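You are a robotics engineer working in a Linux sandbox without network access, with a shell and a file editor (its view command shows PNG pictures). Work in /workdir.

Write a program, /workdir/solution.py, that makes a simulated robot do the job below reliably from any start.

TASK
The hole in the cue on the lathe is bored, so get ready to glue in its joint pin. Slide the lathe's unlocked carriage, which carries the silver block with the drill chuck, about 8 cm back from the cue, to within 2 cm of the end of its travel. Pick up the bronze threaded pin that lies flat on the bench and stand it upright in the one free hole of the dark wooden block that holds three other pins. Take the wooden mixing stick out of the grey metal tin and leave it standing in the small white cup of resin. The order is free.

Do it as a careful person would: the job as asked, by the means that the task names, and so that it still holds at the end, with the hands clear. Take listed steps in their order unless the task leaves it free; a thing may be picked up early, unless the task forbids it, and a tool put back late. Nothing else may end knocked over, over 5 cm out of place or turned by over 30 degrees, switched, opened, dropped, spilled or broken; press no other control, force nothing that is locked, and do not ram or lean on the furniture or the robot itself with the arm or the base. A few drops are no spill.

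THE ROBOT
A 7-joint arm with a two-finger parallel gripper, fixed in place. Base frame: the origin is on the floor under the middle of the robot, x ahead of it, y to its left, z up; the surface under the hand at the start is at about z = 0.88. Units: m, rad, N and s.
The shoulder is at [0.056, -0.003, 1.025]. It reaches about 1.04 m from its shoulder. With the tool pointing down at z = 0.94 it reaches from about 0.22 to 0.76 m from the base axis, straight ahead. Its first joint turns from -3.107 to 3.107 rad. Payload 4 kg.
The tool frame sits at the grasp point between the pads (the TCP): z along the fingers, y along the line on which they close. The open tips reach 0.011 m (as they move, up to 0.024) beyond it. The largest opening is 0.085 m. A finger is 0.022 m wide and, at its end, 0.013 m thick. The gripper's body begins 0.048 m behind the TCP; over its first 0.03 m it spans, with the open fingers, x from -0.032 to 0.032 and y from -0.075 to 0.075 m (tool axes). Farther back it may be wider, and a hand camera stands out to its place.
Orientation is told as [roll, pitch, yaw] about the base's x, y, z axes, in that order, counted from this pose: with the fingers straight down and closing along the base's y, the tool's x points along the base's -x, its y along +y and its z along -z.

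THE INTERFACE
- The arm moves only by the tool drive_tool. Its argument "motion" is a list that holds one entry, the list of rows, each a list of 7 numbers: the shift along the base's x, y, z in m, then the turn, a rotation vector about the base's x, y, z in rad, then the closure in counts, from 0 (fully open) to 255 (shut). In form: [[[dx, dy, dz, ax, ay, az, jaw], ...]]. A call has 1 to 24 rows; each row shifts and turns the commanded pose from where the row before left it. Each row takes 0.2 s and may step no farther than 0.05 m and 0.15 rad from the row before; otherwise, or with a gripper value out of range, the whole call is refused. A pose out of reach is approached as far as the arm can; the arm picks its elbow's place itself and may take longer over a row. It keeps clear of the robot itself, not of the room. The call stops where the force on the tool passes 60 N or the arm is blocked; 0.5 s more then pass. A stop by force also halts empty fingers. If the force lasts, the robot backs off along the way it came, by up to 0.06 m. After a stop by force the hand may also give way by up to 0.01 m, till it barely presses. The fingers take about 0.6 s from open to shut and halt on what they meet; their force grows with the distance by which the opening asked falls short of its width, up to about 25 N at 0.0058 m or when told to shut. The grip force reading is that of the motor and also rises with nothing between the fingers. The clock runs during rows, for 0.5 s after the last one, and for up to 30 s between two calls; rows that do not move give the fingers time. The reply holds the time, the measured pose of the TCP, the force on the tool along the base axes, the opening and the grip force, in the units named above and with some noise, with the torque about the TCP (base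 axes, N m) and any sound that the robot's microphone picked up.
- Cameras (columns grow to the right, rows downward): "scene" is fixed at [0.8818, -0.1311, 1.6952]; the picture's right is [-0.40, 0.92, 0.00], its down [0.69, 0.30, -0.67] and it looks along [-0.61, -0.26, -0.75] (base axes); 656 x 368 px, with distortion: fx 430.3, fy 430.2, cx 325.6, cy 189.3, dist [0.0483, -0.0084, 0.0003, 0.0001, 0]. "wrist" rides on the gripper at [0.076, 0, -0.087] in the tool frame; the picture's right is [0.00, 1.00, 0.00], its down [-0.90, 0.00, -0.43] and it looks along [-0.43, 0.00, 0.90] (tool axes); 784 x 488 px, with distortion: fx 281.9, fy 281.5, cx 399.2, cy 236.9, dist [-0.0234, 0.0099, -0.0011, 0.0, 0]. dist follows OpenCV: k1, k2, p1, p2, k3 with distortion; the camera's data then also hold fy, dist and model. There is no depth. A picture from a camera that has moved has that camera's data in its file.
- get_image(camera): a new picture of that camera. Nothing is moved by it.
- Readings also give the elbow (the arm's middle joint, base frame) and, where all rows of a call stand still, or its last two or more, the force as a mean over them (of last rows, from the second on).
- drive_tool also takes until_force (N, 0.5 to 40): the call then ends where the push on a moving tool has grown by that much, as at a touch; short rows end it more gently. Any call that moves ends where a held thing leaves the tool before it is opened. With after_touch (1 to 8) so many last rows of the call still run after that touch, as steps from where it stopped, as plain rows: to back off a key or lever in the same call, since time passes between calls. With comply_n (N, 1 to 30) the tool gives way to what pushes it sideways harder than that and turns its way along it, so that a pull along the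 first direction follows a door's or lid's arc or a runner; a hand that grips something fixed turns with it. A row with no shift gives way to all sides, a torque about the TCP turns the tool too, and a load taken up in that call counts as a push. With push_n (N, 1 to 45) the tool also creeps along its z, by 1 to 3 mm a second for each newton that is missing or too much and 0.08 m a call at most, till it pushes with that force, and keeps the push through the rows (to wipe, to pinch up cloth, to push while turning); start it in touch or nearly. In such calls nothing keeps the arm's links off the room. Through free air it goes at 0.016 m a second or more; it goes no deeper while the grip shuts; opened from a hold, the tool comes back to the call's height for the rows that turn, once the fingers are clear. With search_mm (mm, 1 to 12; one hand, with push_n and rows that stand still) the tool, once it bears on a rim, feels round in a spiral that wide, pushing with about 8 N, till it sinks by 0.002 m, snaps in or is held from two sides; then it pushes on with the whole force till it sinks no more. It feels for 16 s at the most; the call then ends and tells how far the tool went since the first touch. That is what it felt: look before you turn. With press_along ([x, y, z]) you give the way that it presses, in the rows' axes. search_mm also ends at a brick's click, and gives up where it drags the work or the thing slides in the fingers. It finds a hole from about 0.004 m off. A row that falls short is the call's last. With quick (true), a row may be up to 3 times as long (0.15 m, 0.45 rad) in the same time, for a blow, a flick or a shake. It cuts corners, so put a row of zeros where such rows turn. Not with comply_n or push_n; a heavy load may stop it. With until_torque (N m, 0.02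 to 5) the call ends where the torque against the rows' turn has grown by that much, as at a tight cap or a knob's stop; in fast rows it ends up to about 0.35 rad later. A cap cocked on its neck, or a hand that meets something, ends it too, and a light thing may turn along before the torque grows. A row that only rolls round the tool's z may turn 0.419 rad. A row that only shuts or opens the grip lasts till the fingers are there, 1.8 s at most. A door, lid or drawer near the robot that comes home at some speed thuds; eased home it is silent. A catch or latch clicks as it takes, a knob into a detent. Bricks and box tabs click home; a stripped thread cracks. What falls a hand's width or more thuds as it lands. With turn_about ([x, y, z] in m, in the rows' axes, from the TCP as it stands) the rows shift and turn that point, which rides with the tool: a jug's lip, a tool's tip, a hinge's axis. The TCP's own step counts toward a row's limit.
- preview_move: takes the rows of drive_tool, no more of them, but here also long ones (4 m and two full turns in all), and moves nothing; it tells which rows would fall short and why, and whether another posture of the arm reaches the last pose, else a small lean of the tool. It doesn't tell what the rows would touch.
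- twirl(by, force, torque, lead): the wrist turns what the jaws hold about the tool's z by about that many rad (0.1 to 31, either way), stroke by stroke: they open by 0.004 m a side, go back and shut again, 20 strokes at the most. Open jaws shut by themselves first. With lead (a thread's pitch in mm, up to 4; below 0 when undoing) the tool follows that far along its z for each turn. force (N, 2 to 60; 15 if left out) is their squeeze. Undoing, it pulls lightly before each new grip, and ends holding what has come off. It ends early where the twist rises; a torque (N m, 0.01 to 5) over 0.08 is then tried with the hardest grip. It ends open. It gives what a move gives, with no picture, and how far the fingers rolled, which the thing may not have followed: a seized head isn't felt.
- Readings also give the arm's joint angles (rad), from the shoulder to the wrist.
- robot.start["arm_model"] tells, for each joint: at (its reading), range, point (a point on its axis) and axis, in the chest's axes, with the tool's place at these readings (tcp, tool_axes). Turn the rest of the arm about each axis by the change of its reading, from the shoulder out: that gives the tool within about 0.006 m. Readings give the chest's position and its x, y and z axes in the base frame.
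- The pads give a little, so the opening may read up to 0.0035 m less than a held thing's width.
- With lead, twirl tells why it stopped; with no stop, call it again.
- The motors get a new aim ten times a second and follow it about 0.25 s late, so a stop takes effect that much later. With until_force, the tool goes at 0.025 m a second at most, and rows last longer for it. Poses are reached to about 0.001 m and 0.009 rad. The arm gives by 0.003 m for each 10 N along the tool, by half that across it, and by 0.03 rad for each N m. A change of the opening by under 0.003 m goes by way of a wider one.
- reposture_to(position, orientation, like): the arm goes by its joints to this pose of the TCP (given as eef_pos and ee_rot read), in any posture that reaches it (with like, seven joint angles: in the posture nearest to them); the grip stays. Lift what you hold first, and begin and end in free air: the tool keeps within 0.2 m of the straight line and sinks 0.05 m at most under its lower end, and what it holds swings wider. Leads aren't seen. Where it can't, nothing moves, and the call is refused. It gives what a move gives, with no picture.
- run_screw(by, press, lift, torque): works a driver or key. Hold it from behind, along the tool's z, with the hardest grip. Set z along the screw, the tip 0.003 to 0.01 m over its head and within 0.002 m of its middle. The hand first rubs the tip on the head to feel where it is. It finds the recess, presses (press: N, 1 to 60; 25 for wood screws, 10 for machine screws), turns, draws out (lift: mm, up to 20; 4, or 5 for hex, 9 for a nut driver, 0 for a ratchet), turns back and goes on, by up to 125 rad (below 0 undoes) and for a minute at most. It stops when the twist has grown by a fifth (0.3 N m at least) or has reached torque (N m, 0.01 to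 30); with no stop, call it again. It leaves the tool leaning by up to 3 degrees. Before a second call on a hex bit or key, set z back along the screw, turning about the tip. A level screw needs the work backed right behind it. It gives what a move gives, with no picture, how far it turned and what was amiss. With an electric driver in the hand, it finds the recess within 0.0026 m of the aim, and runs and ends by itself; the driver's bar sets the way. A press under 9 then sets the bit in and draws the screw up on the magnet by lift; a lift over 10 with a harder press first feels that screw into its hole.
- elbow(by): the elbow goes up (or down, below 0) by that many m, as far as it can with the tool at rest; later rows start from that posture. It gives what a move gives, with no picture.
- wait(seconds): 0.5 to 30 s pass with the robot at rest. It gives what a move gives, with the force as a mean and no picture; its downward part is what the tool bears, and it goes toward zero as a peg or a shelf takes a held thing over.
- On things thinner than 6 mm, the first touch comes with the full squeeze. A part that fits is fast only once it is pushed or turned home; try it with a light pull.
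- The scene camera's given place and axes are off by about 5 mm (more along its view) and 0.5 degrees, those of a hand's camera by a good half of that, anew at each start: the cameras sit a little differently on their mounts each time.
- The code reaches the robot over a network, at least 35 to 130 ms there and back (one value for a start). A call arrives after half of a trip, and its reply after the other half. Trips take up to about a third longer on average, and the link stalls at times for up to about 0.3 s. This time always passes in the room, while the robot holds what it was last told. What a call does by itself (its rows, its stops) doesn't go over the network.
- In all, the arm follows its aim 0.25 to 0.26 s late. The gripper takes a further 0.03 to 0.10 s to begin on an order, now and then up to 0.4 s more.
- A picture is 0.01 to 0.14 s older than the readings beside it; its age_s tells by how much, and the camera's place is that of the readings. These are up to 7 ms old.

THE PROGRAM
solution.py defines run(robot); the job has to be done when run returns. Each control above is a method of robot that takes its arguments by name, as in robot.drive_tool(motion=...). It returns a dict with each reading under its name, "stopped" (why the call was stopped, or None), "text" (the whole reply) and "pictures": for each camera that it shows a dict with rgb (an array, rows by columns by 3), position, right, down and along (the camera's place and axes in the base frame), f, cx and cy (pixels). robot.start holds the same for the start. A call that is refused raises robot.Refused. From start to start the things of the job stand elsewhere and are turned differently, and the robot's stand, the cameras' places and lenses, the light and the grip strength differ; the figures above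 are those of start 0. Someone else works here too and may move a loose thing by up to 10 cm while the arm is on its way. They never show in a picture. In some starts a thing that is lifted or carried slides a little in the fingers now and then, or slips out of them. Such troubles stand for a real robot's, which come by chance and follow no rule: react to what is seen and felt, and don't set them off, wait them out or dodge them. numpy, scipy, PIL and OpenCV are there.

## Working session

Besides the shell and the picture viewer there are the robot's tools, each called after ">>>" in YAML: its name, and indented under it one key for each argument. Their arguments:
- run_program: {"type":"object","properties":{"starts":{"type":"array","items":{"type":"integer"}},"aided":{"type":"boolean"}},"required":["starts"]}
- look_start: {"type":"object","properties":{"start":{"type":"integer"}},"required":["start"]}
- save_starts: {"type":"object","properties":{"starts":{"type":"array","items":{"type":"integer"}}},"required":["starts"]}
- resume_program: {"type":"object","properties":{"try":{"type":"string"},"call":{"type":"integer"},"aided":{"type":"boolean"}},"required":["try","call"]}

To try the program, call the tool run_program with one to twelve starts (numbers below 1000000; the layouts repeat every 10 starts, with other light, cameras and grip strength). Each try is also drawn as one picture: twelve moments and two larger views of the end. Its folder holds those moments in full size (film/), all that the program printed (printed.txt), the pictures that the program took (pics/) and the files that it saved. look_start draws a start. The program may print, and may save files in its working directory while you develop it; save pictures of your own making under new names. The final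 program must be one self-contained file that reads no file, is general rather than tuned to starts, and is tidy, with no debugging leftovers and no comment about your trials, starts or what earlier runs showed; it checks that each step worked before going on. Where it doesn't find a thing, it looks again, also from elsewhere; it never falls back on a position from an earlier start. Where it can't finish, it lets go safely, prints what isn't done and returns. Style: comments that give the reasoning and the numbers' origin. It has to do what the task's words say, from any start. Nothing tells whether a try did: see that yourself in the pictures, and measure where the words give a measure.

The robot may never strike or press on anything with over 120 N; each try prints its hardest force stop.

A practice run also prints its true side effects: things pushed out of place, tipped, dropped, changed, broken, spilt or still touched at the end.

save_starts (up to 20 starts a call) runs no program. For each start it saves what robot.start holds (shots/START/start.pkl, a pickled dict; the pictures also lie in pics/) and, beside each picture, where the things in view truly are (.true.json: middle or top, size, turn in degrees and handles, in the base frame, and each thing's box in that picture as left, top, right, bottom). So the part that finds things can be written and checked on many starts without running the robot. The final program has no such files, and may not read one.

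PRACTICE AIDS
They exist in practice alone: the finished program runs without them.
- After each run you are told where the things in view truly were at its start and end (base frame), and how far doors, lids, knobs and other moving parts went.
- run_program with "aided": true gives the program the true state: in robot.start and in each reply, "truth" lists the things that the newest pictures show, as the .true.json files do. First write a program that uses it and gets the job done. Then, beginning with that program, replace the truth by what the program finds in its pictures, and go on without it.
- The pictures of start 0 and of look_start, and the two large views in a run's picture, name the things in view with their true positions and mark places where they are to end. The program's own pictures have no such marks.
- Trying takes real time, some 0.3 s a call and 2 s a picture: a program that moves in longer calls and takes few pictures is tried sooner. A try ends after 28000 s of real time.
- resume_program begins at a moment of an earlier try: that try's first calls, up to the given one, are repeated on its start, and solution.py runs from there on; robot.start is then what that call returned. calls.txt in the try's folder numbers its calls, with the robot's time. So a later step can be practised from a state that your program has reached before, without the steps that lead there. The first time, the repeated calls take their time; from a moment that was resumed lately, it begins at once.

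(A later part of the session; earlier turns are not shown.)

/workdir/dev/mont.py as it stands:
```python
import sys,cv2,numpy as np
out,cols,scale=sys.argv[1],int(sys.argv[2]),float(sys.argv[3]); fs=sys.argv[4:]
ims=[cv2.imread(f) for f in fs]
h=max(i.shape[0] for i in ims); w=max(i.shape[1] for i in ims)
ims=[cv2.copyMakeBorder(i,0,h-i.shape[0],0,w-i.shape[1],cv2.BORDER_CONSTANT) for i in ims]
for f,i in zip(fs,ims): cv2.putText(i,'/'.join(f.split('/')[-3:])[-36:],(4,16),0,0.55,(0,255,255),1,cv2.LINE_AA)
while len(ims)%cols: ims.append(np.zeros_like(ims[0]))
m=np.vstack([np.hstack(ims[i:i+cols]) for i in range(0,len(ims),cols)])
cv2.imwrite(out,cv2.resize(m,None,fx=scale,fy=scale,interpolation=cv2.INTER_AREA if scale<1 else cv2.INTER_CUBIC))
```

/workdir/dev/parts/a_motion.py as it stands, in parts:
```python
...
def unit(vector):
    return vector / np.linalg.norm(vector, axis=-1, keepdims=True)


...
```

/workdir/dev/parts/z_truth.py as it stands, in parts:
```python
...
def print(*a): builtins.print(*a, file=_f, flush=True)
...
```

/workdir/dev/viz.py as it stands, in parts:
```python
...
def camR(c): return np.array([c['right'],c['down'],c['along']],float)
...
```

>>> run_program:
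  starts: [21,22,23,24,25,26,27,28,29]
  aided: true

```text
start 21: the program ran to its end; ended at 190 s after 124 calls; force stops 0; side effects: none; picture: runs/014_start21/film.png
truly, at the start (base frame, m): lathe carriage middle [0.556, 0.106, 0.966], slid to 0.08 (shut 0.0, open 0.11); bronze joint pin middle [0.055, -0.352, 0.885], turned 45.0 degrees; free hole of the pin block top [0.212, -0.227, 0.887], turned -45.0 degrees; wooden mixing stick middle [0.433, -0.32, 0.953], turned 45.0 degrees; mixing cup middle [-0.002, -0.431, 0.905], turned 140.0 degrees; brass joint pin middle [0.193, -0.245, 0.926], turned -45.0 degrees; steel joint pin middle [0.175, -0.264, 0.926], turned -45.0 degrees; steel joint pin middle [0.156, -0.282, 0.926], turned -45.0 degrees; drilled pin block middle [0.184, -0.254, 0.894], turned -45.0 degrees; cork sanding block middle [0.29, -0.403, 0.893], turned 30.0 degrees; tin of mixing sticks middle [0.417, -0.304, 0.915], turned -45.0 degrees; felt buffing pad middle [0.191, -0.488, 0.902], turned -45.0 degrees; clamp jaw middle [0.478, 0.023, 1.02], turned to -0.3 degrees (shut -25.0, open 20.0); clamp jaw middle [0.54, -0.033, 1.012], turned to -0.9 degrees (shut -23.0, open 20.0); spring clamp middle [0.478, 0.022, 0.995], turned -118.0 degrees; chest catch middle [0.657, -0.374, 1.131], turned to 0.0 degrees (shut 0.0, open 80.0)
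truly, at the end (base frame, m): lathe carriage middle [0.5, 0.049, 0.966], slid to 0.0002 (shut 0.0, open 0.11); bronze joint pin middle [0.212, -0.225, 0.926], turned -90.0 degrees; free hole of the pin block top [0.211, -0.226, 0.887], turned -45.0 degrees; wooden mixing stick middle [-0.01, -0.46, 0.94], turned -15.0 degrees; mixing cup middle [-0.002, -0.432, 0.905], turned 140.0 degrees; steel joint pin middle [0.157, -0.282, 0.926], turned -45.0 degrees; steel joint pin middle [0.175, -0.263, 0.926], turned -45.0 degrees; brass joint pin middle [0.193, -0.245, 0.926], turned -45.0 degrees; drilled pin block middle [0.184, -0.254, 0.894], turned -45.0 degrees; felt buffing pad middle [0.191, -0.488, 0.902], turned -45.0 degrees; paper towel middle [0.064, -0.717, 0.886]; cork sanding block middle [0.29, -0.403, 0.893], turned 30.0 degrees; wax tin lid middle [0.198, -0.636, 0.905], turned -45.0 degrees; tin of cue wax middle [0.198, -0.636, 0.892], turned -45.0 degrees
truly, parts that move: lathe carriage slides from 0 (shut) to 110 (open) mm: 80 at the start, 0 to 80 on the way, 0.2 at the end; clamp jaw turns from -25 (shut) to 20 (open) degrees: -0.3 at the start, -0.3 to -0.2 on the way, -0.2 at the end; clamp jaw turns from -23 (shut) to 20 (open) degrees: -0.9 at the start, -0.9 to -0.9 on the way, -0.9 at the end; chest catch turns from 0 (shut) to 80 (open) degrees: 0 at the start, 0 to 0 on the way, 0 at the end; three-wing lock knob turns from 0 (shut) to 120 (open) degrees: 0 at the start, 0 to 0 on the way, 0 at the end; readout zero button slides from 0 (shut) to 2 (open) mm: -0 at the start, -0 to -0 on the way, -0 at the end; cross slide slides from 0 (shut) to 8 (open) mm: -0 at the start, -0 to -0 on the way, -0 at the end; readout unit button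 slides from 0 (shut) to 2 (open) mm: -0 at the start, -0 to -0 on the way, -0 at the end

start 22: the program crashed; ended at 3 s after 2 calls; force stops 0; side effects: none; picture: runs/014_start22/film.png
truly, at the start (base frame, m): lathe carriage middle [0.419, 0.568, 0.966], slid to 0.08 (shut 0.0, open 0.11); bronze joint pin middle [0.388, -0.11, 0.885], turned 90.0 degrees; free hole of the pin block top [0.41, 0.089, 0.887], turned 0.0 degrees; wooden mixing stick middle [0.632, 0.18, 0.953], turned 90.0 degrees; mixing cup middle [0.283, -0.112, 0.905], turned 170.0 degrees; steel joint pin middle [0.41, 0.011, 0.926], turned 0.0 degrees; steel joint pin middle [0.41, 0.037, 0.926], turned 0.0 degrees; brass joint pin middle [0.41, 0.063, 0.926], turned 0.0 degrees; drilled pin block middle [0.41, 0.05, 0.894], turned 0.0 degrees; cork sanding block middle [0.59, 0.02, 0.893], turned 75.0 degrees; felt buffing pad middle [0.58, -0.11, 0.902], turned 0.0 degrees; tin of mixing sticks middle [0.61, 0.18, 0.915], turned 0.0 degrees
truly, at the end (base frame, m): lathe carriage middle [0.419, 0.568, 0.966], slid to 0.08 (shut 0.0, open 0.11); bronze joint pin middle [0.388, -0.11, 0.885], turned 90.0 degrees; free hole of the pin block top [0.41, 0.089, 0.887], turned 0.0 degrees; wooden mixing stick middle [0.632, 0.18, 0.953], turned 90.0 degrees; mixing cup middle [0.283, -0.112, 0.905], turned 170.0 degrees; brass joint pin middle [0.41, 0.063, 0.926], turned 0.0 degrees; steel joint pin middle [0.41, 0.037, 0.926], turned 0.0 degrees; steel joint pin middle [0.41, 0.011, 0.926], turned 0.0 degrees; drilled pin block middle [0.41, 0.05, 0.894], turned 0.0 degrees; cork sanding block middle [0.59, 0.02, 0.893], turned 75.0 degrees; tin of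 mixing sticks middle [0.61, 0.18, 0.915], turned 0.0 degrees; felt buffing pad middle [0.58, -0.11, 0.902], turned 0.0 degrees; clamp jaw middle [0.422, 0.454, 1.02], turned to -0.3 degrees (shut -25.0, open 20.0)
truly, parts that move: lathe carriage slides from 0 (shut) to 110 (open) mm: 80 at the start, 80 to 80 on the way, 80 at the end; clamp jaw turns from -25 (shut) to 20 (open) degrees: -0.3 at the start, -0.3 to -0.3 on the way, -0.3 at the end
Traceback (most recent call last):
  File "solution.py", line 620, in run
    _run(robot)
    ~~~~^^^^^^^
  File "solution.py", line 540, in run
    job.survey()
    ~~~~~~~~~~^^
  File "solution.py", line 348, in survey
    self.space.travel(Pose(at_height(SHOULDER + 0.31 * level(azimuth), 1.28), azimuth, radians(33)))
    ~~~~~~~~~~~~~~~~~^^^^^^^^^^^^^^^^^^^^^^^^^^^^^^^^^^^^^^^^^^^^^^^^^^^^^^^^^^^^^^^^^^^^^^^^^^^^^^^
  File "solution.py", line 275, in travel
    raise Setback(f"a move stopped: {stopped}")
<run_path>.Setback: a move stopped: out of reach

start 23: the program crashed; ended at 19 s after 16 calls; force stops 0; side effects: none; picture: runs/014_start23/film.png
truly, at the start (base frame, m): lathe carriage middle [0.768, 0.177, 0.966], slid to 0.08 (shut 0.0, open 0.11); bronze joint pin middle [0.267, -0.281, 0.885], turned 45.0 degrees; free hole of the pin block top [0.424, -0.156, 0.887], turned -45.0 degrees; wooden mixing stick middle [0.645, -0.249, 0.953], turned 45.0 degrees; mixing cup middle [0.218, -0.363, 0.905], turned -9.0 degrees; cross feed wheel middle [0.662, 0.252, 0.96], turned to -0.0 degrees (shut 0.0, open 1440.0); readout on-off button middle [0.683, 0.13, 1.017], slid to -0.0 (shut 0.0, open 0.002); readout unit button middle [0.69, 0.124, 1.017], slid to -0.0 (shut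 0.0, open 0.002); carriage thumbscrew middle [0.721, 0.191, 1.024], turned to 90.0 degrees (shut 0.0, open 120.0); readout zero button middle [0.696, 0.117, 1.017], slid to -0.0 (shut 0.0, open 0.002); clamp jaw middle [0.69, 0.093, 1.02], turned to -0.3 degrees (shut -25.0, open 20.0); spring clamp middle [0.69, 0.093, 0.995], turned -118.0 degrees; three-wing lock knob middle [0.755, 0.142, 1.091], turned to 0.0 degrees (shut 0.0, open 120.0); cross slide middle [0.752, 0.15, 1.032], slid to -0.0 (shut 0.0, open 0.008); carriage feed wheel middle [0.724, 0.315, 0.96], turned to 576.0 degrees (shut 0.0, open 792.0); drill chuck middle [0.799, 0.185, 1.056], slid to 0.0 (shut 0.0, open 0.04)
truly, at the end (base frame, m): lathe carriage middle [0.768, 0.177, 0.966], slid to 0.08 (shut 0.0, open 0.11); bronze joint pin middle [0.267, -0.281, 0.885], turned 45.0 degrees; free hole of the pin block top [0.424, -0.156, 0.887], turned -45.0 degrees; wooden mixing stick middle [0.645, -0.249, 0.953], turned 45.0 degrees; mixing cup middle [0.218, -0.363, 0.905], turned -9.0 degrees
truly, parts that move: lathe carriage slides from 0 (shut) to 110 (open) mm: 80 at the start, 80 to 80 on the way, 80 at the end; cross feed wheel turns from 0 (shut) to 1440 (open) degrees: -0 at the start, -0 to -0 on the way, -0 at the end; readout on-off button slides from 0 (shut) to 2 (open) mm: -0 at the start, -0 to -0 on the way, -0 at the end; readout unit button slides from 0 (shut) to 2 (open) mm: -0 at the start, -0 to -0 on the way, -0 at the end; carriage thumbscrew turns from 0 (shut) to 120 (open) degrees: 90 at the start, 90 to 90 on the way, 90 at the end; readout zero button slides from 0 (shut) to 2 (open) mm: -0 at the start, -0 to -0 on the way, -0 at the end; clamp jaw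 turns from -25 (shut) to 20 (open) degrees: -0.3 at the start, -0.3 to -0.3 on the way, -0.3 at the end; three-wing lock knob turns from 0 (shut) to 120 (open) degrees: 0 at the start, 0 to 0 on the way, 0 at the end
Traceback (most recent call last):
  File "solution.py", line 620, in run
    _run(robot)
    ~~~~^^^^^^^
  File "solution.py", line 540, in run
    job.survey()
    ~~~~~~~~~~^^
  File "solution.py", line 350, in survey
    self.update()
    ~~~~~~~~~~~^^
  File "solution.py", line 598, in _update
    tin = np.array(T['tin of mixing sticks']['centre']); S['tin'] = [Solid(tin, TIN_TOP, 0.028)]
                   ~^^^^^^^^^^^^^^^^^^^^^^^^
KeyError: 'tin of mixing sticks'

start 24: the program crashed; ended at 20 s after 16 calls; force stops 0; side effects: none; picture: runs/014_start24/film.png
truly, at the start (base frame, m): lathe carriage middle [0.768, 0.177, 0.966], slid to 0.08 (shut 0.0, open 0.11); bronze joint pin middle [0.267, -0.281, 0.885], turned 45.0 degrees; free hole of the pin block top [0.424, -0.156, 0.887], turned -45.0 degrees; wooden mixing stick middle [0.645, -0.249, 0.953], turned 45.0 degrees; mixing cup middle [0.356, -0.334, 0.905], turned -175.0 degrees; brass joint pin middle [0.405, -0.174, 0.926], turned -45.0 degrees; steel joint pin middle [0.387, -0.193, 0.926], turned -45.0 degrees; steel joint pin middle [0.368, -0.211, 0.926], turned -45.0 degrees; drilled pin block middle [0.396, -0.184, 0.894], turned -45.0 degrees; clamp jaw middle [0.69, 0.093, 1.02], turned to -0.3 degrees (shut -25.0, open 20.0); spring clamp middle [0.69, 0.093, 0.995], turned -118.0 degrees; three-wing lock knob middle [0.755, 0.142, 1.091], turned to 0.0 degrees (shut 0.0, open 120.0); carriage thumbscrew middle [0.721, 0.191, 1.024],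 turned to 90.0 degrees (shut 0.0, open 120.0); clamp jaw middle [0.752, 0.037, 1.012], turned to -0.9 degrees (shut -23.0, open 20.0); spring clamp middle [0.752, 0.037, 0.992], turned -112.0 degrees; cross feed wheel middle [0.662, 0.252, 0.96], turned to -0.0 degrees (shut 0.0, open 1440.0)
truly, at the end (base frame, m): lathe carriage middle [0.768, 0.177, 0.966], slid to 0.08 (shut 0.0, open 0.11); bronze joint pin middle [0.267, -0.281, 0.885], turned 45.0 degrees; free hole of the pin block top [0.424, -0.156, 0.887], turned -45.0 degrees; wooden mixing stick middle [0.645, -0.249, 0.953], turned 45.0 degrees; mixing cup middle [0.356, -0.334, 0.905], turned -175.0 degrees; steel joint pin middle [0.368, -0.211, 0.926], turned -45.0 degrees; steel joint pin middle [0.387, -0.193, 0.926], turned -45.0 degrees
truly, parts that move: lathe carriage slides from 0 (shut) to 110 (open) mm: 80 at the start, 80 to 80 on the way, 80 at the end; clamp jaw turns from -25 (shut) to 20 (open) degrees: -0.3 at the start, -0.3 to -0.3 on the way, -0.3 at the end; three-wing lock knob turns from 0 (shut) to 120 (open) degrees: 0 at the start, 0 to 0 on the way, 0 at the end; carriage thumbscrew turns from 0 (shut) to 120 (open) degrees: 90 at the start, 90 to 90 on the way, 90 at the end; clamp jaw turns from -23 (shut) to 20 (open) degrees: -0.9 at the start, -0.9 to -0.9 on the way, -0.9 at the end; cross feed wheel turns from 0 (shut) to 1440 (open) degrees: -0 at the start, -0 to -0 on the way, -0 at the end; cross slide slides from 0 (shut) to 8 (open) mm: -0 at the start, -0 to -0 on the way, -0 at the end; readout on-off button slides from 0 (shut) to 2 (open) mm: -0 at the start, -0 to -0 on the way, -0 at the end
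Traceback (most recent call last):
  File "solution.py", line 620, in run
    _run(robot)
    ~~~~^^^^^^^
  File "solution.py", line 540, in run
    job.survey()
    ~~~~~~~~~~^^
  File "solution.py", line 350, in survey
    self.update()
    ~~~~~~~~~~~^^
  File "solution.py", line 598, in _update
    tin = np.array(T['tin of mixing sticks']['centre']); S['tin'] = [Solid(tin, TIN_TOP, 0.028)]
                   ~^^^^^^^^^^^^^^^^^^^^^^^^
KeyError: 'tin of mixing sticks'

start 25: the program ran to its end; ended at 270 s after 179 calls; force stops 0; side effects: none; picture: runs/014_start25/film.png
truly, at the start (base frame, m): lathe carriage middle [0.556, 0.106, 0.966], slid to 0.08 (shut 0.0, open 0.11); bronze joint pin middle [0.055, -0.352, 0.885], turned 45.0 degrees; free hole of the pin block top [0.212, -0.227, 0.887], turned -45.0 degrees; wooden mixing stick middle [0.433, -0.32, 0.953], turned 45.0 degrees; mixing cup middle [0.058, -0.273, 0.905], turned -40.0 degrees; clamp jaw middle [0.478, 0.023, 1.02], turned to -0.3 degrees (shut -25.0, open 20.0); readout zero button middle [0.484, 0.046, 1.017], slid to -0.0 (shut 0.0, open 0.002); clamp jaw middle [0.54, -0.033, 1.012], turned to -0.9 degrees (shut -23.0, open 20.0); readout unit button middle [0.478, 0.053, 1.017], slid to -0.0 (shut 0.0, open 0.002); spring clamp middle [0.478, 0.022, 0.995], turned -118.0 degrees; readout on-off button middle [0.471, 0.059, 1.017], slid to -0.0 (shut 0.0, open 0.002); three-wing lock knob middle [0.543, 0.071, 1.091], turned to 0.0 degrees (shut 0.0, open 120.0); spring clamp middle [0.54, -0.034, 0.992], turned -112.0 degrees; wooden shim middle [0.549, -0.008, 1.0], turned -45.0 degrees; cross slide middle [0.54, 0.079, 1.032], slid to -0.0 (shut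 0.0, open 0.008); carriage thumbscrew middle [0.509, 0.12, 1.024], turned to 90.0 degrees (shut 0.0, open 120.0)
truly, at the end (base frame, m): lathe carriage middle [0.5, 0.05, 0.966], slid to 0.0007 (shut 0.0, open 0.11); bronze joint pin middle [0.206, -0.224, 0.926], turned -83.0 degrees; free hole of the pin block top [0.206, -0.224, 0.887], turned -42.0 degrees; wooden mixing stick middle [0.057, -0.302, 0.94], turned -1.0 degrees; mixing cup middle [0.058, -0.273, 0.905], turned -40.0 degrees; steel joint pin middle [0.154, -0.283, 0.926], turned -42.0 degrees; steel joint pin middle [0.171, -0.263, 0.926], turned -42.0 degrees; brass joint pin middle [0.189, -0.244, 0.926], turned -42.0 degrees; drilled pin block middle [0.18, -0.253, 0.894], turned -42.0 degrees; felt buffing pad middle [0.191, -0.488, 0.902], turned -45.0 degrees; cork sanding block middle [0.29, -0.403, 0.893], turned 30.0 degrees
truly, parts that move: lathe carriage slides from 0 (shut) to 110 (open) mm: 80 at the start, 0 to 80 on the way, 0.7 at the end; clamp jaw turns from -25 (shut) to 20 (open) degrees: -0.3 at the start, -0.3 to -0.2 on the way, -0.2 at the end; readout zero button slides from 0 (shut) to 2 (open) mm: -0 at the start, -0 to -0 on the way, -0 at the end; clamp jaw turns from -23 (shut) to 20 (open) degrees: -0.9 at the start, -0.9 to -0.9 on the way, -0.9 at the end; readout unit button slides from 0 (shut) to 2 (open) mm: -0 at the start, -0 to -0 on the way, -0 at the end; readout on-off button slides from 0 (shut) to 2 (open) mm: -0 at the start, -0 to -0 on the way, -0 at the end; three-wing lock knob turns from 0 (shut) to 120 (open) degrees: 0 at the start, 0 to 0 on the way, 0 at the end; cross slide slides from 0 (shut) to 8 (open) mm: -0 at the start, -0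 to -0 on the way, -0 at the end

start 26: the program crashed; ended at 20 s after 15 calls; force stops 0; side effects: none; picture: runs/014_start26/film.png
truly, at the start (base frame, m): lathe carriage middle [0.469, 0.718, 0.966], slid to 0.08 (shut 0.0, open 0.11); bronze joint pin middle [0.438, 0.04, 0.885], turned 90.0 degrees; free hole of the pin block top [0.46, 0.239, 0.887], turned 0.0 degrees; wooden mixing stick middle [0.682, 0.33, 0.953], turned 90.0 degrees; mixing cup middle [0.332, 0.009, 0.905], turned 0.0 degrees; steel joint pin middle [0.46, 0.161, 0.926], turned 0.0 degrees; steel joint pin middle [0.46, 0.187, 0.926], turned 0.0 degrees; brass joint pin middle [0.46, 0.213, 0.926], turned 0.0 degrees; drilled pin block middle [0.46, 0.2, 0.894], turned 0.0 degrees; felt buffing pad middle [0.63, 0.04, 0.902], turned 0.0 degrees; cork sanding block middle [0.64, 0.17, 0.893], turned 75.0 degrees
truly, at the end (base frame, m): lathe carriage middle [0.469, 0.718, 0.966], slid to 0.08 (shut 0.0, open 0.11); bronze joint pin middle [0.438, 0.04, 0.885], turned 90.0 degrees; free hole of the pin block top [0.46, 0.239, 0.887], turned 0.0 degrees; wooden mixing stick middle [0.682, 0.33, 0.953], turned 90.0 degrees; mixing cup middle [0.332, 0.009, 0.905], turned 0.0 degrees; brass joint pin middle [0.46, 0.213, 0.926], turned 0.0 degrees; steel joint pin middle [0.46, 0.187, 0.926], turned 0.0 degrees
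truly, parts that move: lathe carriage slides from 0 (shut) to 110 (open) mm: 80 at the start, 80 to 80 on the way, 80 at the end
Traceback (most recent call last):
  File "solution.py", line 620, in run
    _run(robot)
    ~~~~^^^^^^^
  File "solution.py", line 540, in run
    job.survey()
    ~~~~~~~~~~^^
  File "solution.py", line 348, in survey
    self.space.travel(Pose(at_height(SHOULDER + 0.31 * level(azimuth), 1.28), azimuth, radians(33)))
    ~~~~~~~~~~~~~~~~~^^^^^^^^^^^^^^^^^^^^^^^^^^^^^^^^^^^^^^^^^^^^^^^^^^^^^^^^^^^^^^^^^^^^^^^^^^^^^^^
  File "solution.py", line 275, in travel
    raise Setback(f"a move stopped: {stopped}")
<run_path>.Setback: a move stopped: out of reach

start 27: the program crashed; ended at 22 s after 17 calls; force stops 0; side effects: none; picture: runs/014_start27/film.png
truly, at the start (base frame, m): lathe carriage middle [0.768, 0.177, 0.966], slid to 0.08 (shut 0.0, open 0.11); bronze joint pin middle [0.267, -0.281, 0.885], turned 45.0 degrees; free hole of the pin block top [0.424, -0.156, 0.887], turned -45.0 degrees; wooden mixing stick middle [0.645, -0.249, 0.953], turned 45.0 degrees; mixing cup middle [0.499, -0.177, 0.905], turned 49.0 degrees; brass joint pin middle [0.405, -0.174, 0.926], turned -45.0 degrees; steel joint pin middle [0.387, -0.193, 0.926], turned -45.0 degrees; steel joint pin middle [0.368, -0.211, 0.926], turned -45.0 degrees; drilled pin block middle [0.396, -0.184, 0.894], turned -45.0 degrees; clamp jaw middle [0.69, 0.093, 1.02], turned to -0.3 degrees (shut -25.0, open 20.0); readout on-off button middle [0.683, 0.13, 1.017], slid to -0.0 (shut 0.0, open 0.002); spring clamp middle [0.69, 0.093, 0.995], turned -118.0 degrees; readout zero button middle [0.696, 0.117, 1.017], slid to -0.0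 (shut 0.0, open 0.002); clamp jaw middle [0.752, 0.037, 1.012], turned to -0.9 degrees (shut -23.0, open 20.0); three-wing lock knob middle [0.755, 0.142, 1.091], turned to 0.0 degrees (shut 0.0, open 120.0); spring clamp middle [0.752, 0.037, 0.992], turned -112.0 degrees
truly, at the end (base frame, m): lathe carriage middle [0.768, 0.177, 0.966], slid to 0.08 (shut 0.0, open 0.11); bronze joint pin middle [0.267, -0.281, 0.885], turned 45.0 degrees; free hole of the pin block top [0.424, -0.156, 0.887], turned -45.0 degrees; wooden mixing stick middle [0.645, -0.249, 0.953], turned 45.0 degrees; mixing cup middle [0.499, -0.177, 0.905], turned 49.0 degrees; steel joint pin middle [0.368, -0.211, 0.926], turned -45.0 degrees; steel joint pin middle [0.387, -0.193, 0.926], turned -45.0 degrees
truly, parts that move: lathe carriage slides from 0 (shut) to 110 (open) mm: 80 at the start, 80 to 80 on the way, 80 at the end; clamp jaw turns from -25 (shut) to 20 (open) degrees: -0.3 at the start, -0.3 to -0.3 on the way, -0.3 at the end; readout on-off button slides from 0 (shut) to 2 (open) mm: -0 at the start, -0 to -0 on the way, -0 at the end; readout zero button slides from 0 (shut) to 2 (open) mm: -0 at the start, -0 to -0 on the way, -0 at the end; clamp jaw turns from -23 (shut) to 20 (open) degrees: -0.9 at the start, -0.9 to -0.9 on the way, -0.9 at the end; three-wing lock knob turns from 0 (shut) to 120 (open) degrees: 0 at the start, 0 to 0 on the way, 0 at the end; clamp jaw turns from -25 (shut) to 20 (open) degrees: -0.3 at the start, -0.3 to -0.3 on the way, -0.3 at the end; readout unit button slides from 0 (shut) to 2 (open) mm: -0 at the start, -0 to -0 on the way, -0 at the end
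Traceback (most recent call last):
  File "solution.py", line 620, in run
    _run(robot)
    ~~~~^^^^^^^
  File "solution.py", line 540, in run
    job.survey()
    ~~~~~~~~~~^^
  File "solution.py", line 350, in survey
    self.update()
    ~~~~~~~~~~~^^
  File "solution.py", line 598, in _update
    tin = np.array(T['tin of mixing sticks']['centre']); S['tin'] = [Solid(tin, TIN_TOP, 0.028)]
                   ~^^^^^^^^^^^^^^^^^^^^^^^^
KeyError: 'tin of mixing sticks'

start 28: the program crashed; ended at 6 s after 2 calls; force stops 0; side effects: none; picture: runs/014_start28/film.png
truly, at the start (base frame, m): lathe carriage middle [0.419, 0.568, 0.966], slid to 0.08 (shut 0.0, open 0.11); bronze joint pin middle [0.388, -0.11, 0.885], turned 90.0 degrees; free hole of the pin block top [0.41, 0.089, 0.887], turned 0.0 degrees; wooden mixing stick middle [0.632, 0.18, 0.953], turned 90.0 degrees; mixing cup middle [0.306, -0.005, 0.905], turned -140.0 degrees; readout on-off button middle [0.392, 0.475, 1.017], slid to -0.0 (shut 0.0, open 0.002); clamp jaw middle [0.422, 0.454, 1.02], turned to -0.3 degrees (shut -25.0, open 20.0); readout unit button middle [0.401, 0.475, 1.017], slid to -0.0 (shut 0.0, open 0.002); readout zero button middle [0.41, 0.475, 1.017], slid to -0.0 (shut 0.0, open 0.002); carriage thumbscrew middle [0.375, 0.545, 1.024], turned to 90.0 degrees (shut 0.0, open 120.0); three-wing lock knob middle [0.434, 0.534, 1.091], turned to 0.0 degrees (shut 0.0, open 120.0); cross feed wheel middle [0.29, 0.546, 0.96], turned to -0.0 degrees (shut 0.0, open 1440.0); cross slide middle [0.426, 0.538, 1.032], slid to -0.0 (shut 0.0, open 0.008); clamp jaw middle [0.506, 0.458, 1.012], turned to -0.9 degrees (shut -23.0, open 20.0);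 brass joint pin middle [0.41, 0.063, 0.926], turned 0.0 degrees; spring clamp middle [0.506, 0.457, 0.992], turned -67.0 degrees
truly, at the end (base frame, m): lathe carriage middle [0.419, 0.568, 0.966], slid to 0.08 (shut 0.0, open 0.11); bronze joint pin middle [0.388, -0.11, 0.885], turned 90.0 degrees; free hole of the pin block top [0.41, 0.089, 0.887], turned 0.0 degrees; wooden mixing stick middle [0.632, 0.18, 0.953], turned 90.0 degrees; mixing cup middle [0.306, -0.005, 0.905], turned -140.0 degrees; readout on-off button middle [0.392, 0.475, 1.017], slid to -0.0 (shut 0.0, open 0.002); readout unit button middle [0.401, 0.475, 1.017], slid to -0.0 (shut 0.0, open 0.002); clamp jaw middle [0.422, 0.454, 1.02], turned to -0.3 degrees (shut -25.0, open 20.0); readout zero button middle [0.41, 0.475, 1.017], slid to -0.0 (shut 0.0, open 0.002); three-wing lock knob middle [0.434, 0.534, 1.091], turned to 0.0 degrees (shut 0.0, open 120.0); carriage thumbscrew middle [0.375, 0.545, 1.024], turned to 90.0 degrees (shut 0.0, open 120.0); cross feed wheel middle [0.29, 0.546, 0.96], turned to -0.0 degrees (shut 0.0, open 1440.0); spring clamp middle [0.422, 0.454, 0.995], turned -73.0 degrees
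truly, parts that move: lathe carriage slides from 0 (shut) to 110 (open) mm: 80 at the start, 80 to 80 on the way, 80 at the end; readout on-off button slides from 0 (shut) to 2 (open) mm: -0 at the start, -0 to -0 on the way, -0 at the end; clamp jaw turns from -25 (shut) to 20 (open) degrees: -0.3 at the start, -0.3 to -0.3 on the way, -0.3 at the end; readout unit button slides from 0 (shut) to 2 (open) mm: -0 at the start, -0 to -0 on the way, -0 at the end; readout zero button slides from 0 (shut) to 2 (open) mm: -0 at the start, -0 to -0 on the way, -0 at the end; carriage thumbscrew turns from 0 (shut) to 120 (open) degrees: 90 at the start, 90 to 90 on the way, 90 at the end; three-wing lock knob turns from 0 (shut) to 120 (open) degrees: 0 at the start, 0 to 0 on the way, 0 at the end; cross feed wheel turns from 0 (shut) to 1440 (open) degrees: -0 at the start, -0 to -0 on the way, -0 at the end
Traceback (most recent call last):
  File "solution.py", line 620, in run
    _run(robot)
    ~~~~^^^^^^^
  File "solution.py", line 540, in run
    job.survey()
    ~~~~~~~~~~^^
  File "solution.py", line 348, in survey
    self.space.travel(Pose(at_height(SHOULDER + 0.31 * level(azimuth), 1.28), azimuth, radians(33)))
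    ~~~~~~~~~~~~~~~~~^^^^^^^^^^^^^^^^^^^^^^^^^^^^^^^^^^^^^^^^^^^^^^^^^^^^^^^^^^^^^^^^^^^^^^^^^^^^^^^
  File "solution.py", line 275, in travel
    raise Setback(f"a move stopped: {stopped}")
<run_path>.Setback: a move stopped: out of reach

start 29: the program crashed; ended at 5 s after 2 calls; force stops 0; side effects: none; picture: runs/014_start29/film.png
truly, at the start (base frame, m): lathe carriage middle [0.519, 0.668, 0.966], slid to 0.08 (shut 0.0, open 0.11); bronze joint pin middle [0.488, -0.01, 0.885], turned 90.0 degrees; free hole of the pin block top [0.51, 0.189, 0.887], turned 0.0 degrees; wooden mixing stick middle [0.732, 0.28, 0.953], turned 90.0 degrees; mixing cup middle [0.397, -0.07, 0.905], turned 34.0 degrees; brass joint pin middle [0.51, 0.163, 0.926], turned 0.0 degrees; steel joint pin middle [0.51, 0.137, 0.926], turned 0.0 degrees; steel joint pin middle [0.51, 0.111, 0.926], turned 0.0 degrees; drilled pin block middle [0.51, 0.15, 0.894], turned 0.0 degrees; clamp jaw middle [0.522, 0.554, 1.02], turned to -0.3 degrees (shut -25.0, open 20.0); spring clamp middle [0.522, 0.554, 0.995], turned -73.0 degrees; readout on-off button middle [0.492, 0.575, 1.017], slid to -0.0 (shut 0.0, open 0.002); readout unit button middle [0.501, 0.575, 1.017], slid to -0.0 (shut 0.0, open 0.002); readout zero button middle [0.51, 0.575, 1.017], slid to -0.0 (shut 0.0, open 0.002); tin of mixing sticks middle [0.71, 0.28, 0.915], turned 0.0 degrees; clamp jaw middle [0.606, 0.558, 1.012], turned to -0.9 degrees (shut -23.0, open 20.0)
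truly, at the end (base frame, m): lathe carriage middle [0.519, 0.668, 0.966], slid to 0.08 (shut 0.0, open 0.11); bronze joint pin middle [0.488, -0.01, 0.885], turned 90.0 degrees; free hole of the pin block top [0.51, 0.189, 0.887], turned 0.0 degrees; wooden mixing stick middle [0.732, 0.28, 0.953], turned 90.0 degrees; mixing cup middle [0.397, -0.07, 0.905], turned 34.0 degrees
truly, parts that move: lathe carriage slides from 0 (shut) to 110 (open) mm: 80 at the start, 80 to 80 on the way, 80 at the end; clamp jaw turns from -25 (shut) to 20 (open) degrees: -0.3 at the start, -0.3 to -0.3 on the way, -0.3 at the end; readout on-off button slides from 0 (shut) to 2 (open) mm: -0 at the start, -0 to -0 on the way, -0 at the end; readout unit button slides from 0 (shut) to 2 (open) mm: -0 at the start, -0 to -0 on the way, -0 at the end; readout zero button slides from 0 (shut) to 2 (open) mm: -0 at the start, -0 to -0 on the way, -0 at the end; clamp jaw turns from -23 (shut) to 20 (open) degrees: -0.9 at the start, -0.9 to -0.9 on the way, -0.9 at the end
Traceback (most recent call last):
  File "solution.py", line 620, in run
    _run(robot)
    ~~~~^^^^^^^
  File "solution.py", line 540, in run
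    job.survey()
    ~~~~~~~~~~^^
  File "solution.py", line 348, in survey
    self.space.travel(Pose(at_height(SHOULDER + 0.31 * level(azimuth), 1.28), azimuth, radians(33)))
    ~~~~~~~~~~~~~~~~~^^^^^^^^^^^^^^^^^^^^^^^^^^^^^^^^^^^^^^^^^^^^^^^^^^^^^^^^^^^^^^^^^^^^^^^^^^^^^^^
  File "solution.py", line 275, in travel
    raise Setback(f"a move stopped: {stopped}")
<run_path>.Setback: a move stopped: out of reach
```

```bash
cd /workdir; for s in 22 26 28 29 21 25; do echo "== $s"; cut -c1-330 runs/014_start$s/log.txt | sed 's/the force on the tool changed.*got//; s/the commanded pose is now the measured one//'; done
```

```text
== 22
joint angles: [2.283, -0.492, 1.311, 1.267, 0.511, 2.054, 3.047] elbow: [0.193, -0.1403, 1.399] out of reach, approached as far as the arm can: row 7 (row 7: joint 6, 7 at its end (1 is at the shoulder); short by 0.009 m and 0.122 rad) joints allow a turn about the tool's z of: [6.283, 0.0] chest position: [-0.0, -0.0, 1.0248] c
   move 35 err 257.1 out of reach
== 26
joint angles: [0.653, -0.377, -0.197, 1.524, -0.192, 1.422, 0.208] elbow: [-0.0605, -0.0973, 1.4169] out of reach, approached as far as the arm can: row 2 (row 2: the arm would meet the robot's body; short by 0.01 m and 0.035 rad) joints allow a turn about the tool's z of: [1.047, 0.0] chest position: [-0.0001, -0.0001, 1.0249] 
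== 28
joint angles: [1.264, -0.333, 0.014, 1.518, -0.129, 1.428, 0.232] elbow: [0.0209, -0.1328, 1.4208] out of reach, approached as far as the arm can: row 16 (row 16: the arm would meet the robot's body; short by 0.009 m and 0.105 rad) joints allow a turn about the tool's z of: [0.0, -3.316] chest position: [-0.0001, 0.0, 1.0248] ch
   move 16 err 8.2 out of reach
== 29
joint angles: [0.599, -0.365, -0.22, 1.527, -0.288, 1.442, 0.361] elbow: [-0.0634, -0.0896, 1.4205] out of reach, approached as far as the arm can: row 18 (row 18: the arm would meet the robot's body; short by 0.006 m and 0.052 rad) joints allow a turn about the tool's z of: [0.0, -4.014] chest position: [-0.0002, 0.0, 1.025] ch
   move 18 err 5.4 out of reach
== 21
   plan pick up the pin 1.17
   slant 29.999999999999996 flip 1.0 yaw 135.0
   touch stopped in row 9:  [ 0.301 -0.201 -0.435]
   width 0.0092
  [held] pinheld bronze joint pin [ 2.7 -0.  24.9] [ 0.87  0.   -0.5 ] 90
  [held] preinsert bronze joint pin [ 3.4 -0.5 24.6] [ 0.87  0.   -0.5 ] 0
  [held] overhole bronze joint pin [ 3.  -0.5 25.2] [ 0.86 -0.   -0.5 ] 0
   depth -0.000126279441628796
stopped in row 2: it sank and bears again, or is held from two sides; 
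   depth 0.020273720558371178 [ -0.035   1.7   -26.274]
  [moved] rackdone bronze joint pin [0.21, -0.228, 0.952] -91.0 -> [0.212, -0.225, 0.926] -90.0 0 
   tilt 35.0
None
   width 0.0566 [-0.7  0.5  2.3]
stopped in row 19: 
   went 0.08103443712397833 [57.3 57.3  0.3] [ 1.9 -0.2 -1. ] 0.0571
  [moved] blockdone lathe carriage [0.556, 0.106, 0.966] None -> [0.5, 0.049, 0.966] None None 0.0002
   angle 50.0 39.00000000000001
   width 0.0121
  [held] stickheld wooden mixing stick [-37.1  -0.4  42.2] [ 0.77  0.01 -0.64] 11
  [held] precup wooden mixing stick [-37.4   0.3  43.2] [ 0.76  0.01 -0.65] 35
  [held] overcup wooden mixing stick [-37.5   0.4  44.9] [ 0.74  0.01 -0.67] 34
stopped in row 8:  [-0.047 -1.734  4.092]
  [moved] released wooden mixing stick [-0.01, -0.46, 1.003] -16.0 -> [-0.01, -0.46, 0.94] -15.0 38 
== 25
   plan pick up the pin 0.73
   slant 29.999999999999996 flip 1.0 yaw 135.0
   touch stopped in row 8:  [ 0.101  0.299 -0.535]
   width 0.0092
  [held] pinheld bronze joint pin [ 3.1  0.  23.8] [ 0.87 -0.01 -0.5 ] 90
  [held] preinsert bronze joint pin [ 3.9 -0.1 24.1] [ 0.87  0.01 -0.5 ] 0
  [held] overhole bronze joint pin [ 3.2 -0.3 24. ] [ 0.86  0.   -0.5 ] 0
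   depth 0.020373720558371167
joint angles: [2.105, 0.302, 2.765, 2.311, 0.276, 0.855, -1.021] elbow: [0.0122, 0.1188, 1.4263] out of reach, approached as far as the arm can: row 16 (row 16: the arm would meet the robot's body; short by 0.004 m and 0.105 rad) joints allow a turn about the tool's z of: [4.189, 0.0] chest position: [-0.0002, -0.0, 1.0249] ches
   move 19 err 18.5 out of reach
SETBACK a move stopped: out of reach 0.0853
  [moved] setback bronze joint pin [0.211, -0.227, 0.952] -89.0 -> [0.211, -0.226, 0.926] -90.0 0 
   plan pick up the pin 1.73
   slant 29.999999999999996 flip 0.0 yaw 145.00000000000003
   touch stopped in row 9:  [ 1.226 -0.1   -3.435]
   width 0.0
SETBACK the fingers missed the pin 0.0
   plan pick up the pin 1.66
   slant 29.999999999999996 flip 0.0 yaw 135.0
   touch stopped in row 8:  [-1.074  0.1   -3.635]
   width 0.0
SETBACK the fingers missed the pin 0.0
  [held] setback bronze joint pin [-53.1  -0.9   9.2] [-0.5   0.   -0.86] 0
  [moved] setback free hole of the pin block [0.21, -0.225, 0.887] -44.0 -> [0.206, -0.224, 0.887] -42.0 None 
  [moved] setback brass joint pin [0.192, -0.244, 0.926] -44.0 -> [0.189, -0.244, 0.926] -42.0 0 
  [moved] setback drilled pin block [0.183, -0.254, 0.894] -44.0 -> [0.18, -0.253, 0.894] -42.0 0 
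   tilt 35.0
None
   width 0.0574 [0.9 1.8 0.2]
stopped in row 19: 
   went 0.08061017305526647 [56.9 57.1 -0.3] [-0.2  0.2  0.6] 0.0568
  [moved] blockdone lathe carriage [0.556, 0.106, 0.966] None -> [0.5, 0.05, 0.966] None None 0.0007
   angle 50.0 39.00000000000001
   width 0.0122
  [held] stickheld wooden mixing stick [-37.8  -0.1  42.9] [ 0.77  0.   -0.63] 12
  [held] precup wooden mixing stick [-38.   -0.3  43.2] [ 0.77 -0.   -0.64] 36
  [held] overcup wooden mixing stick [-38.   -0.1  42.7] [ 0.77 -0.01 -0.64] 36
stopped in row 10:  [-0.6    0.056  1.092]
  [moved] released wooden mixing stick [0.058, -0.302, 1.006] 1.0 -> [0.057, -0.302, 0.94] -1.0 38 
```

```bash
cd /workdir; python dev/mont.py dev/m1.png 3 0.66 runs/014_start23/pics/0*_wrist.png; python dev/mont.py dev/m2.png 3 0.7 shots/{1,2,4,6,7,12,14,16,18}/pics/000_scene.png
```

```text
(no output)
```

View /workdir/dev/m1.png

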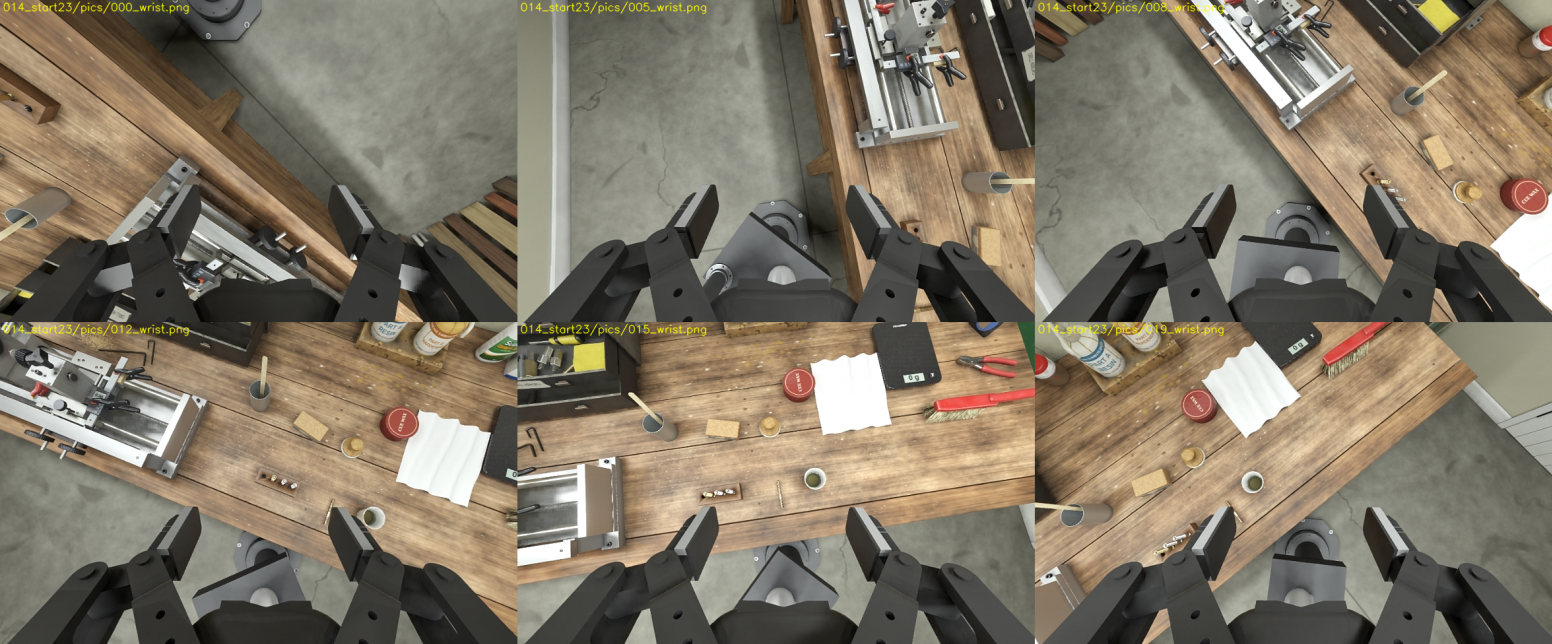

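View /workdir/dev/m2.png

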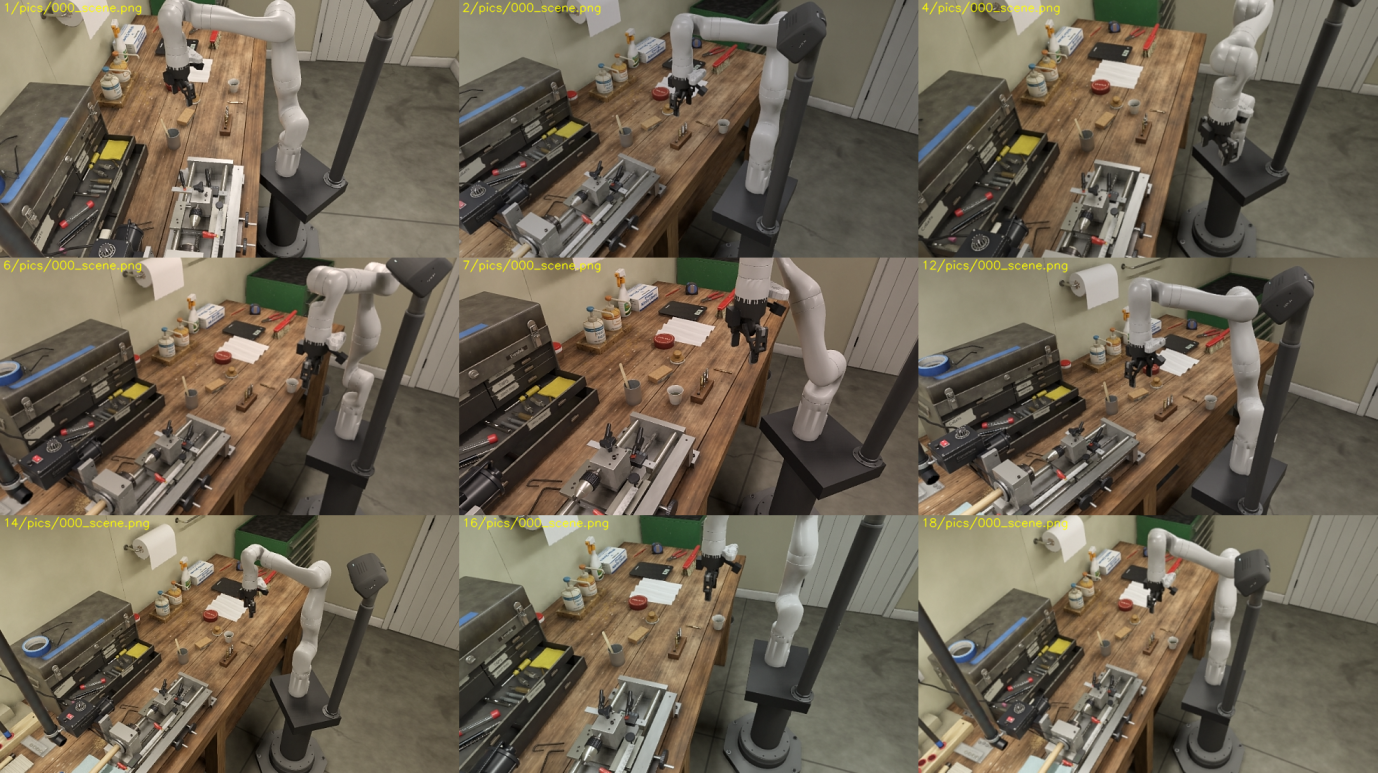

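```bash
cd /workdir; python - <<'E'
import sys; sys.path.insert(0,'dev')
from viz import *
def ray(i,uv):
    c=pickle.load(open(f'shots/{i}/start.pkl','rb'))['pictures']['scene']
    K=np.array([[c['f'],0,c['cx']],[0,c['fy'],c['cy']],[0,0,1]])
    n=cv2.undistortPoints(np.array(uv,float).reshape(-1,1,2),K,np.array(c['dist'],float)).ravel()
    return np.array(c['position']),unit(np.r_[n,1]@camR(c)),c['f']
def tri(obs):
    A=0;b=0
    for i,uv in obs:
        p,d,f=ray(i,uv); M=np.eye(3)-np.outer(d,d); A=A+M; b=b+M@p
    x=np.linalg.solve(A,b); print(x,[round(np.linalg.norm(x-ray(i,uv)[0])/ray(i,uv)[2]*1000,1) for i,uv in obs])
tri([(12,(530,54)),(14,(524,81)),(2,(490,36)),(6,(600,21)),(18,(476,80))])
tri([(1,(478,258)),(7,(583,288)),(16,(490,252)),(14,(470,272))])
E
```

```text
[-0.0217  0.1595  1.5248] [np.float64(2.0), np.float64(2.8), np.float64(2.0), np.float64(2.3), np.float64(2.6)]
[-0.0516  0.1673  0.7351] [np.float64(3.1), np.float64(2.8), np.float64(3.1), np.float64(3.8)]
```

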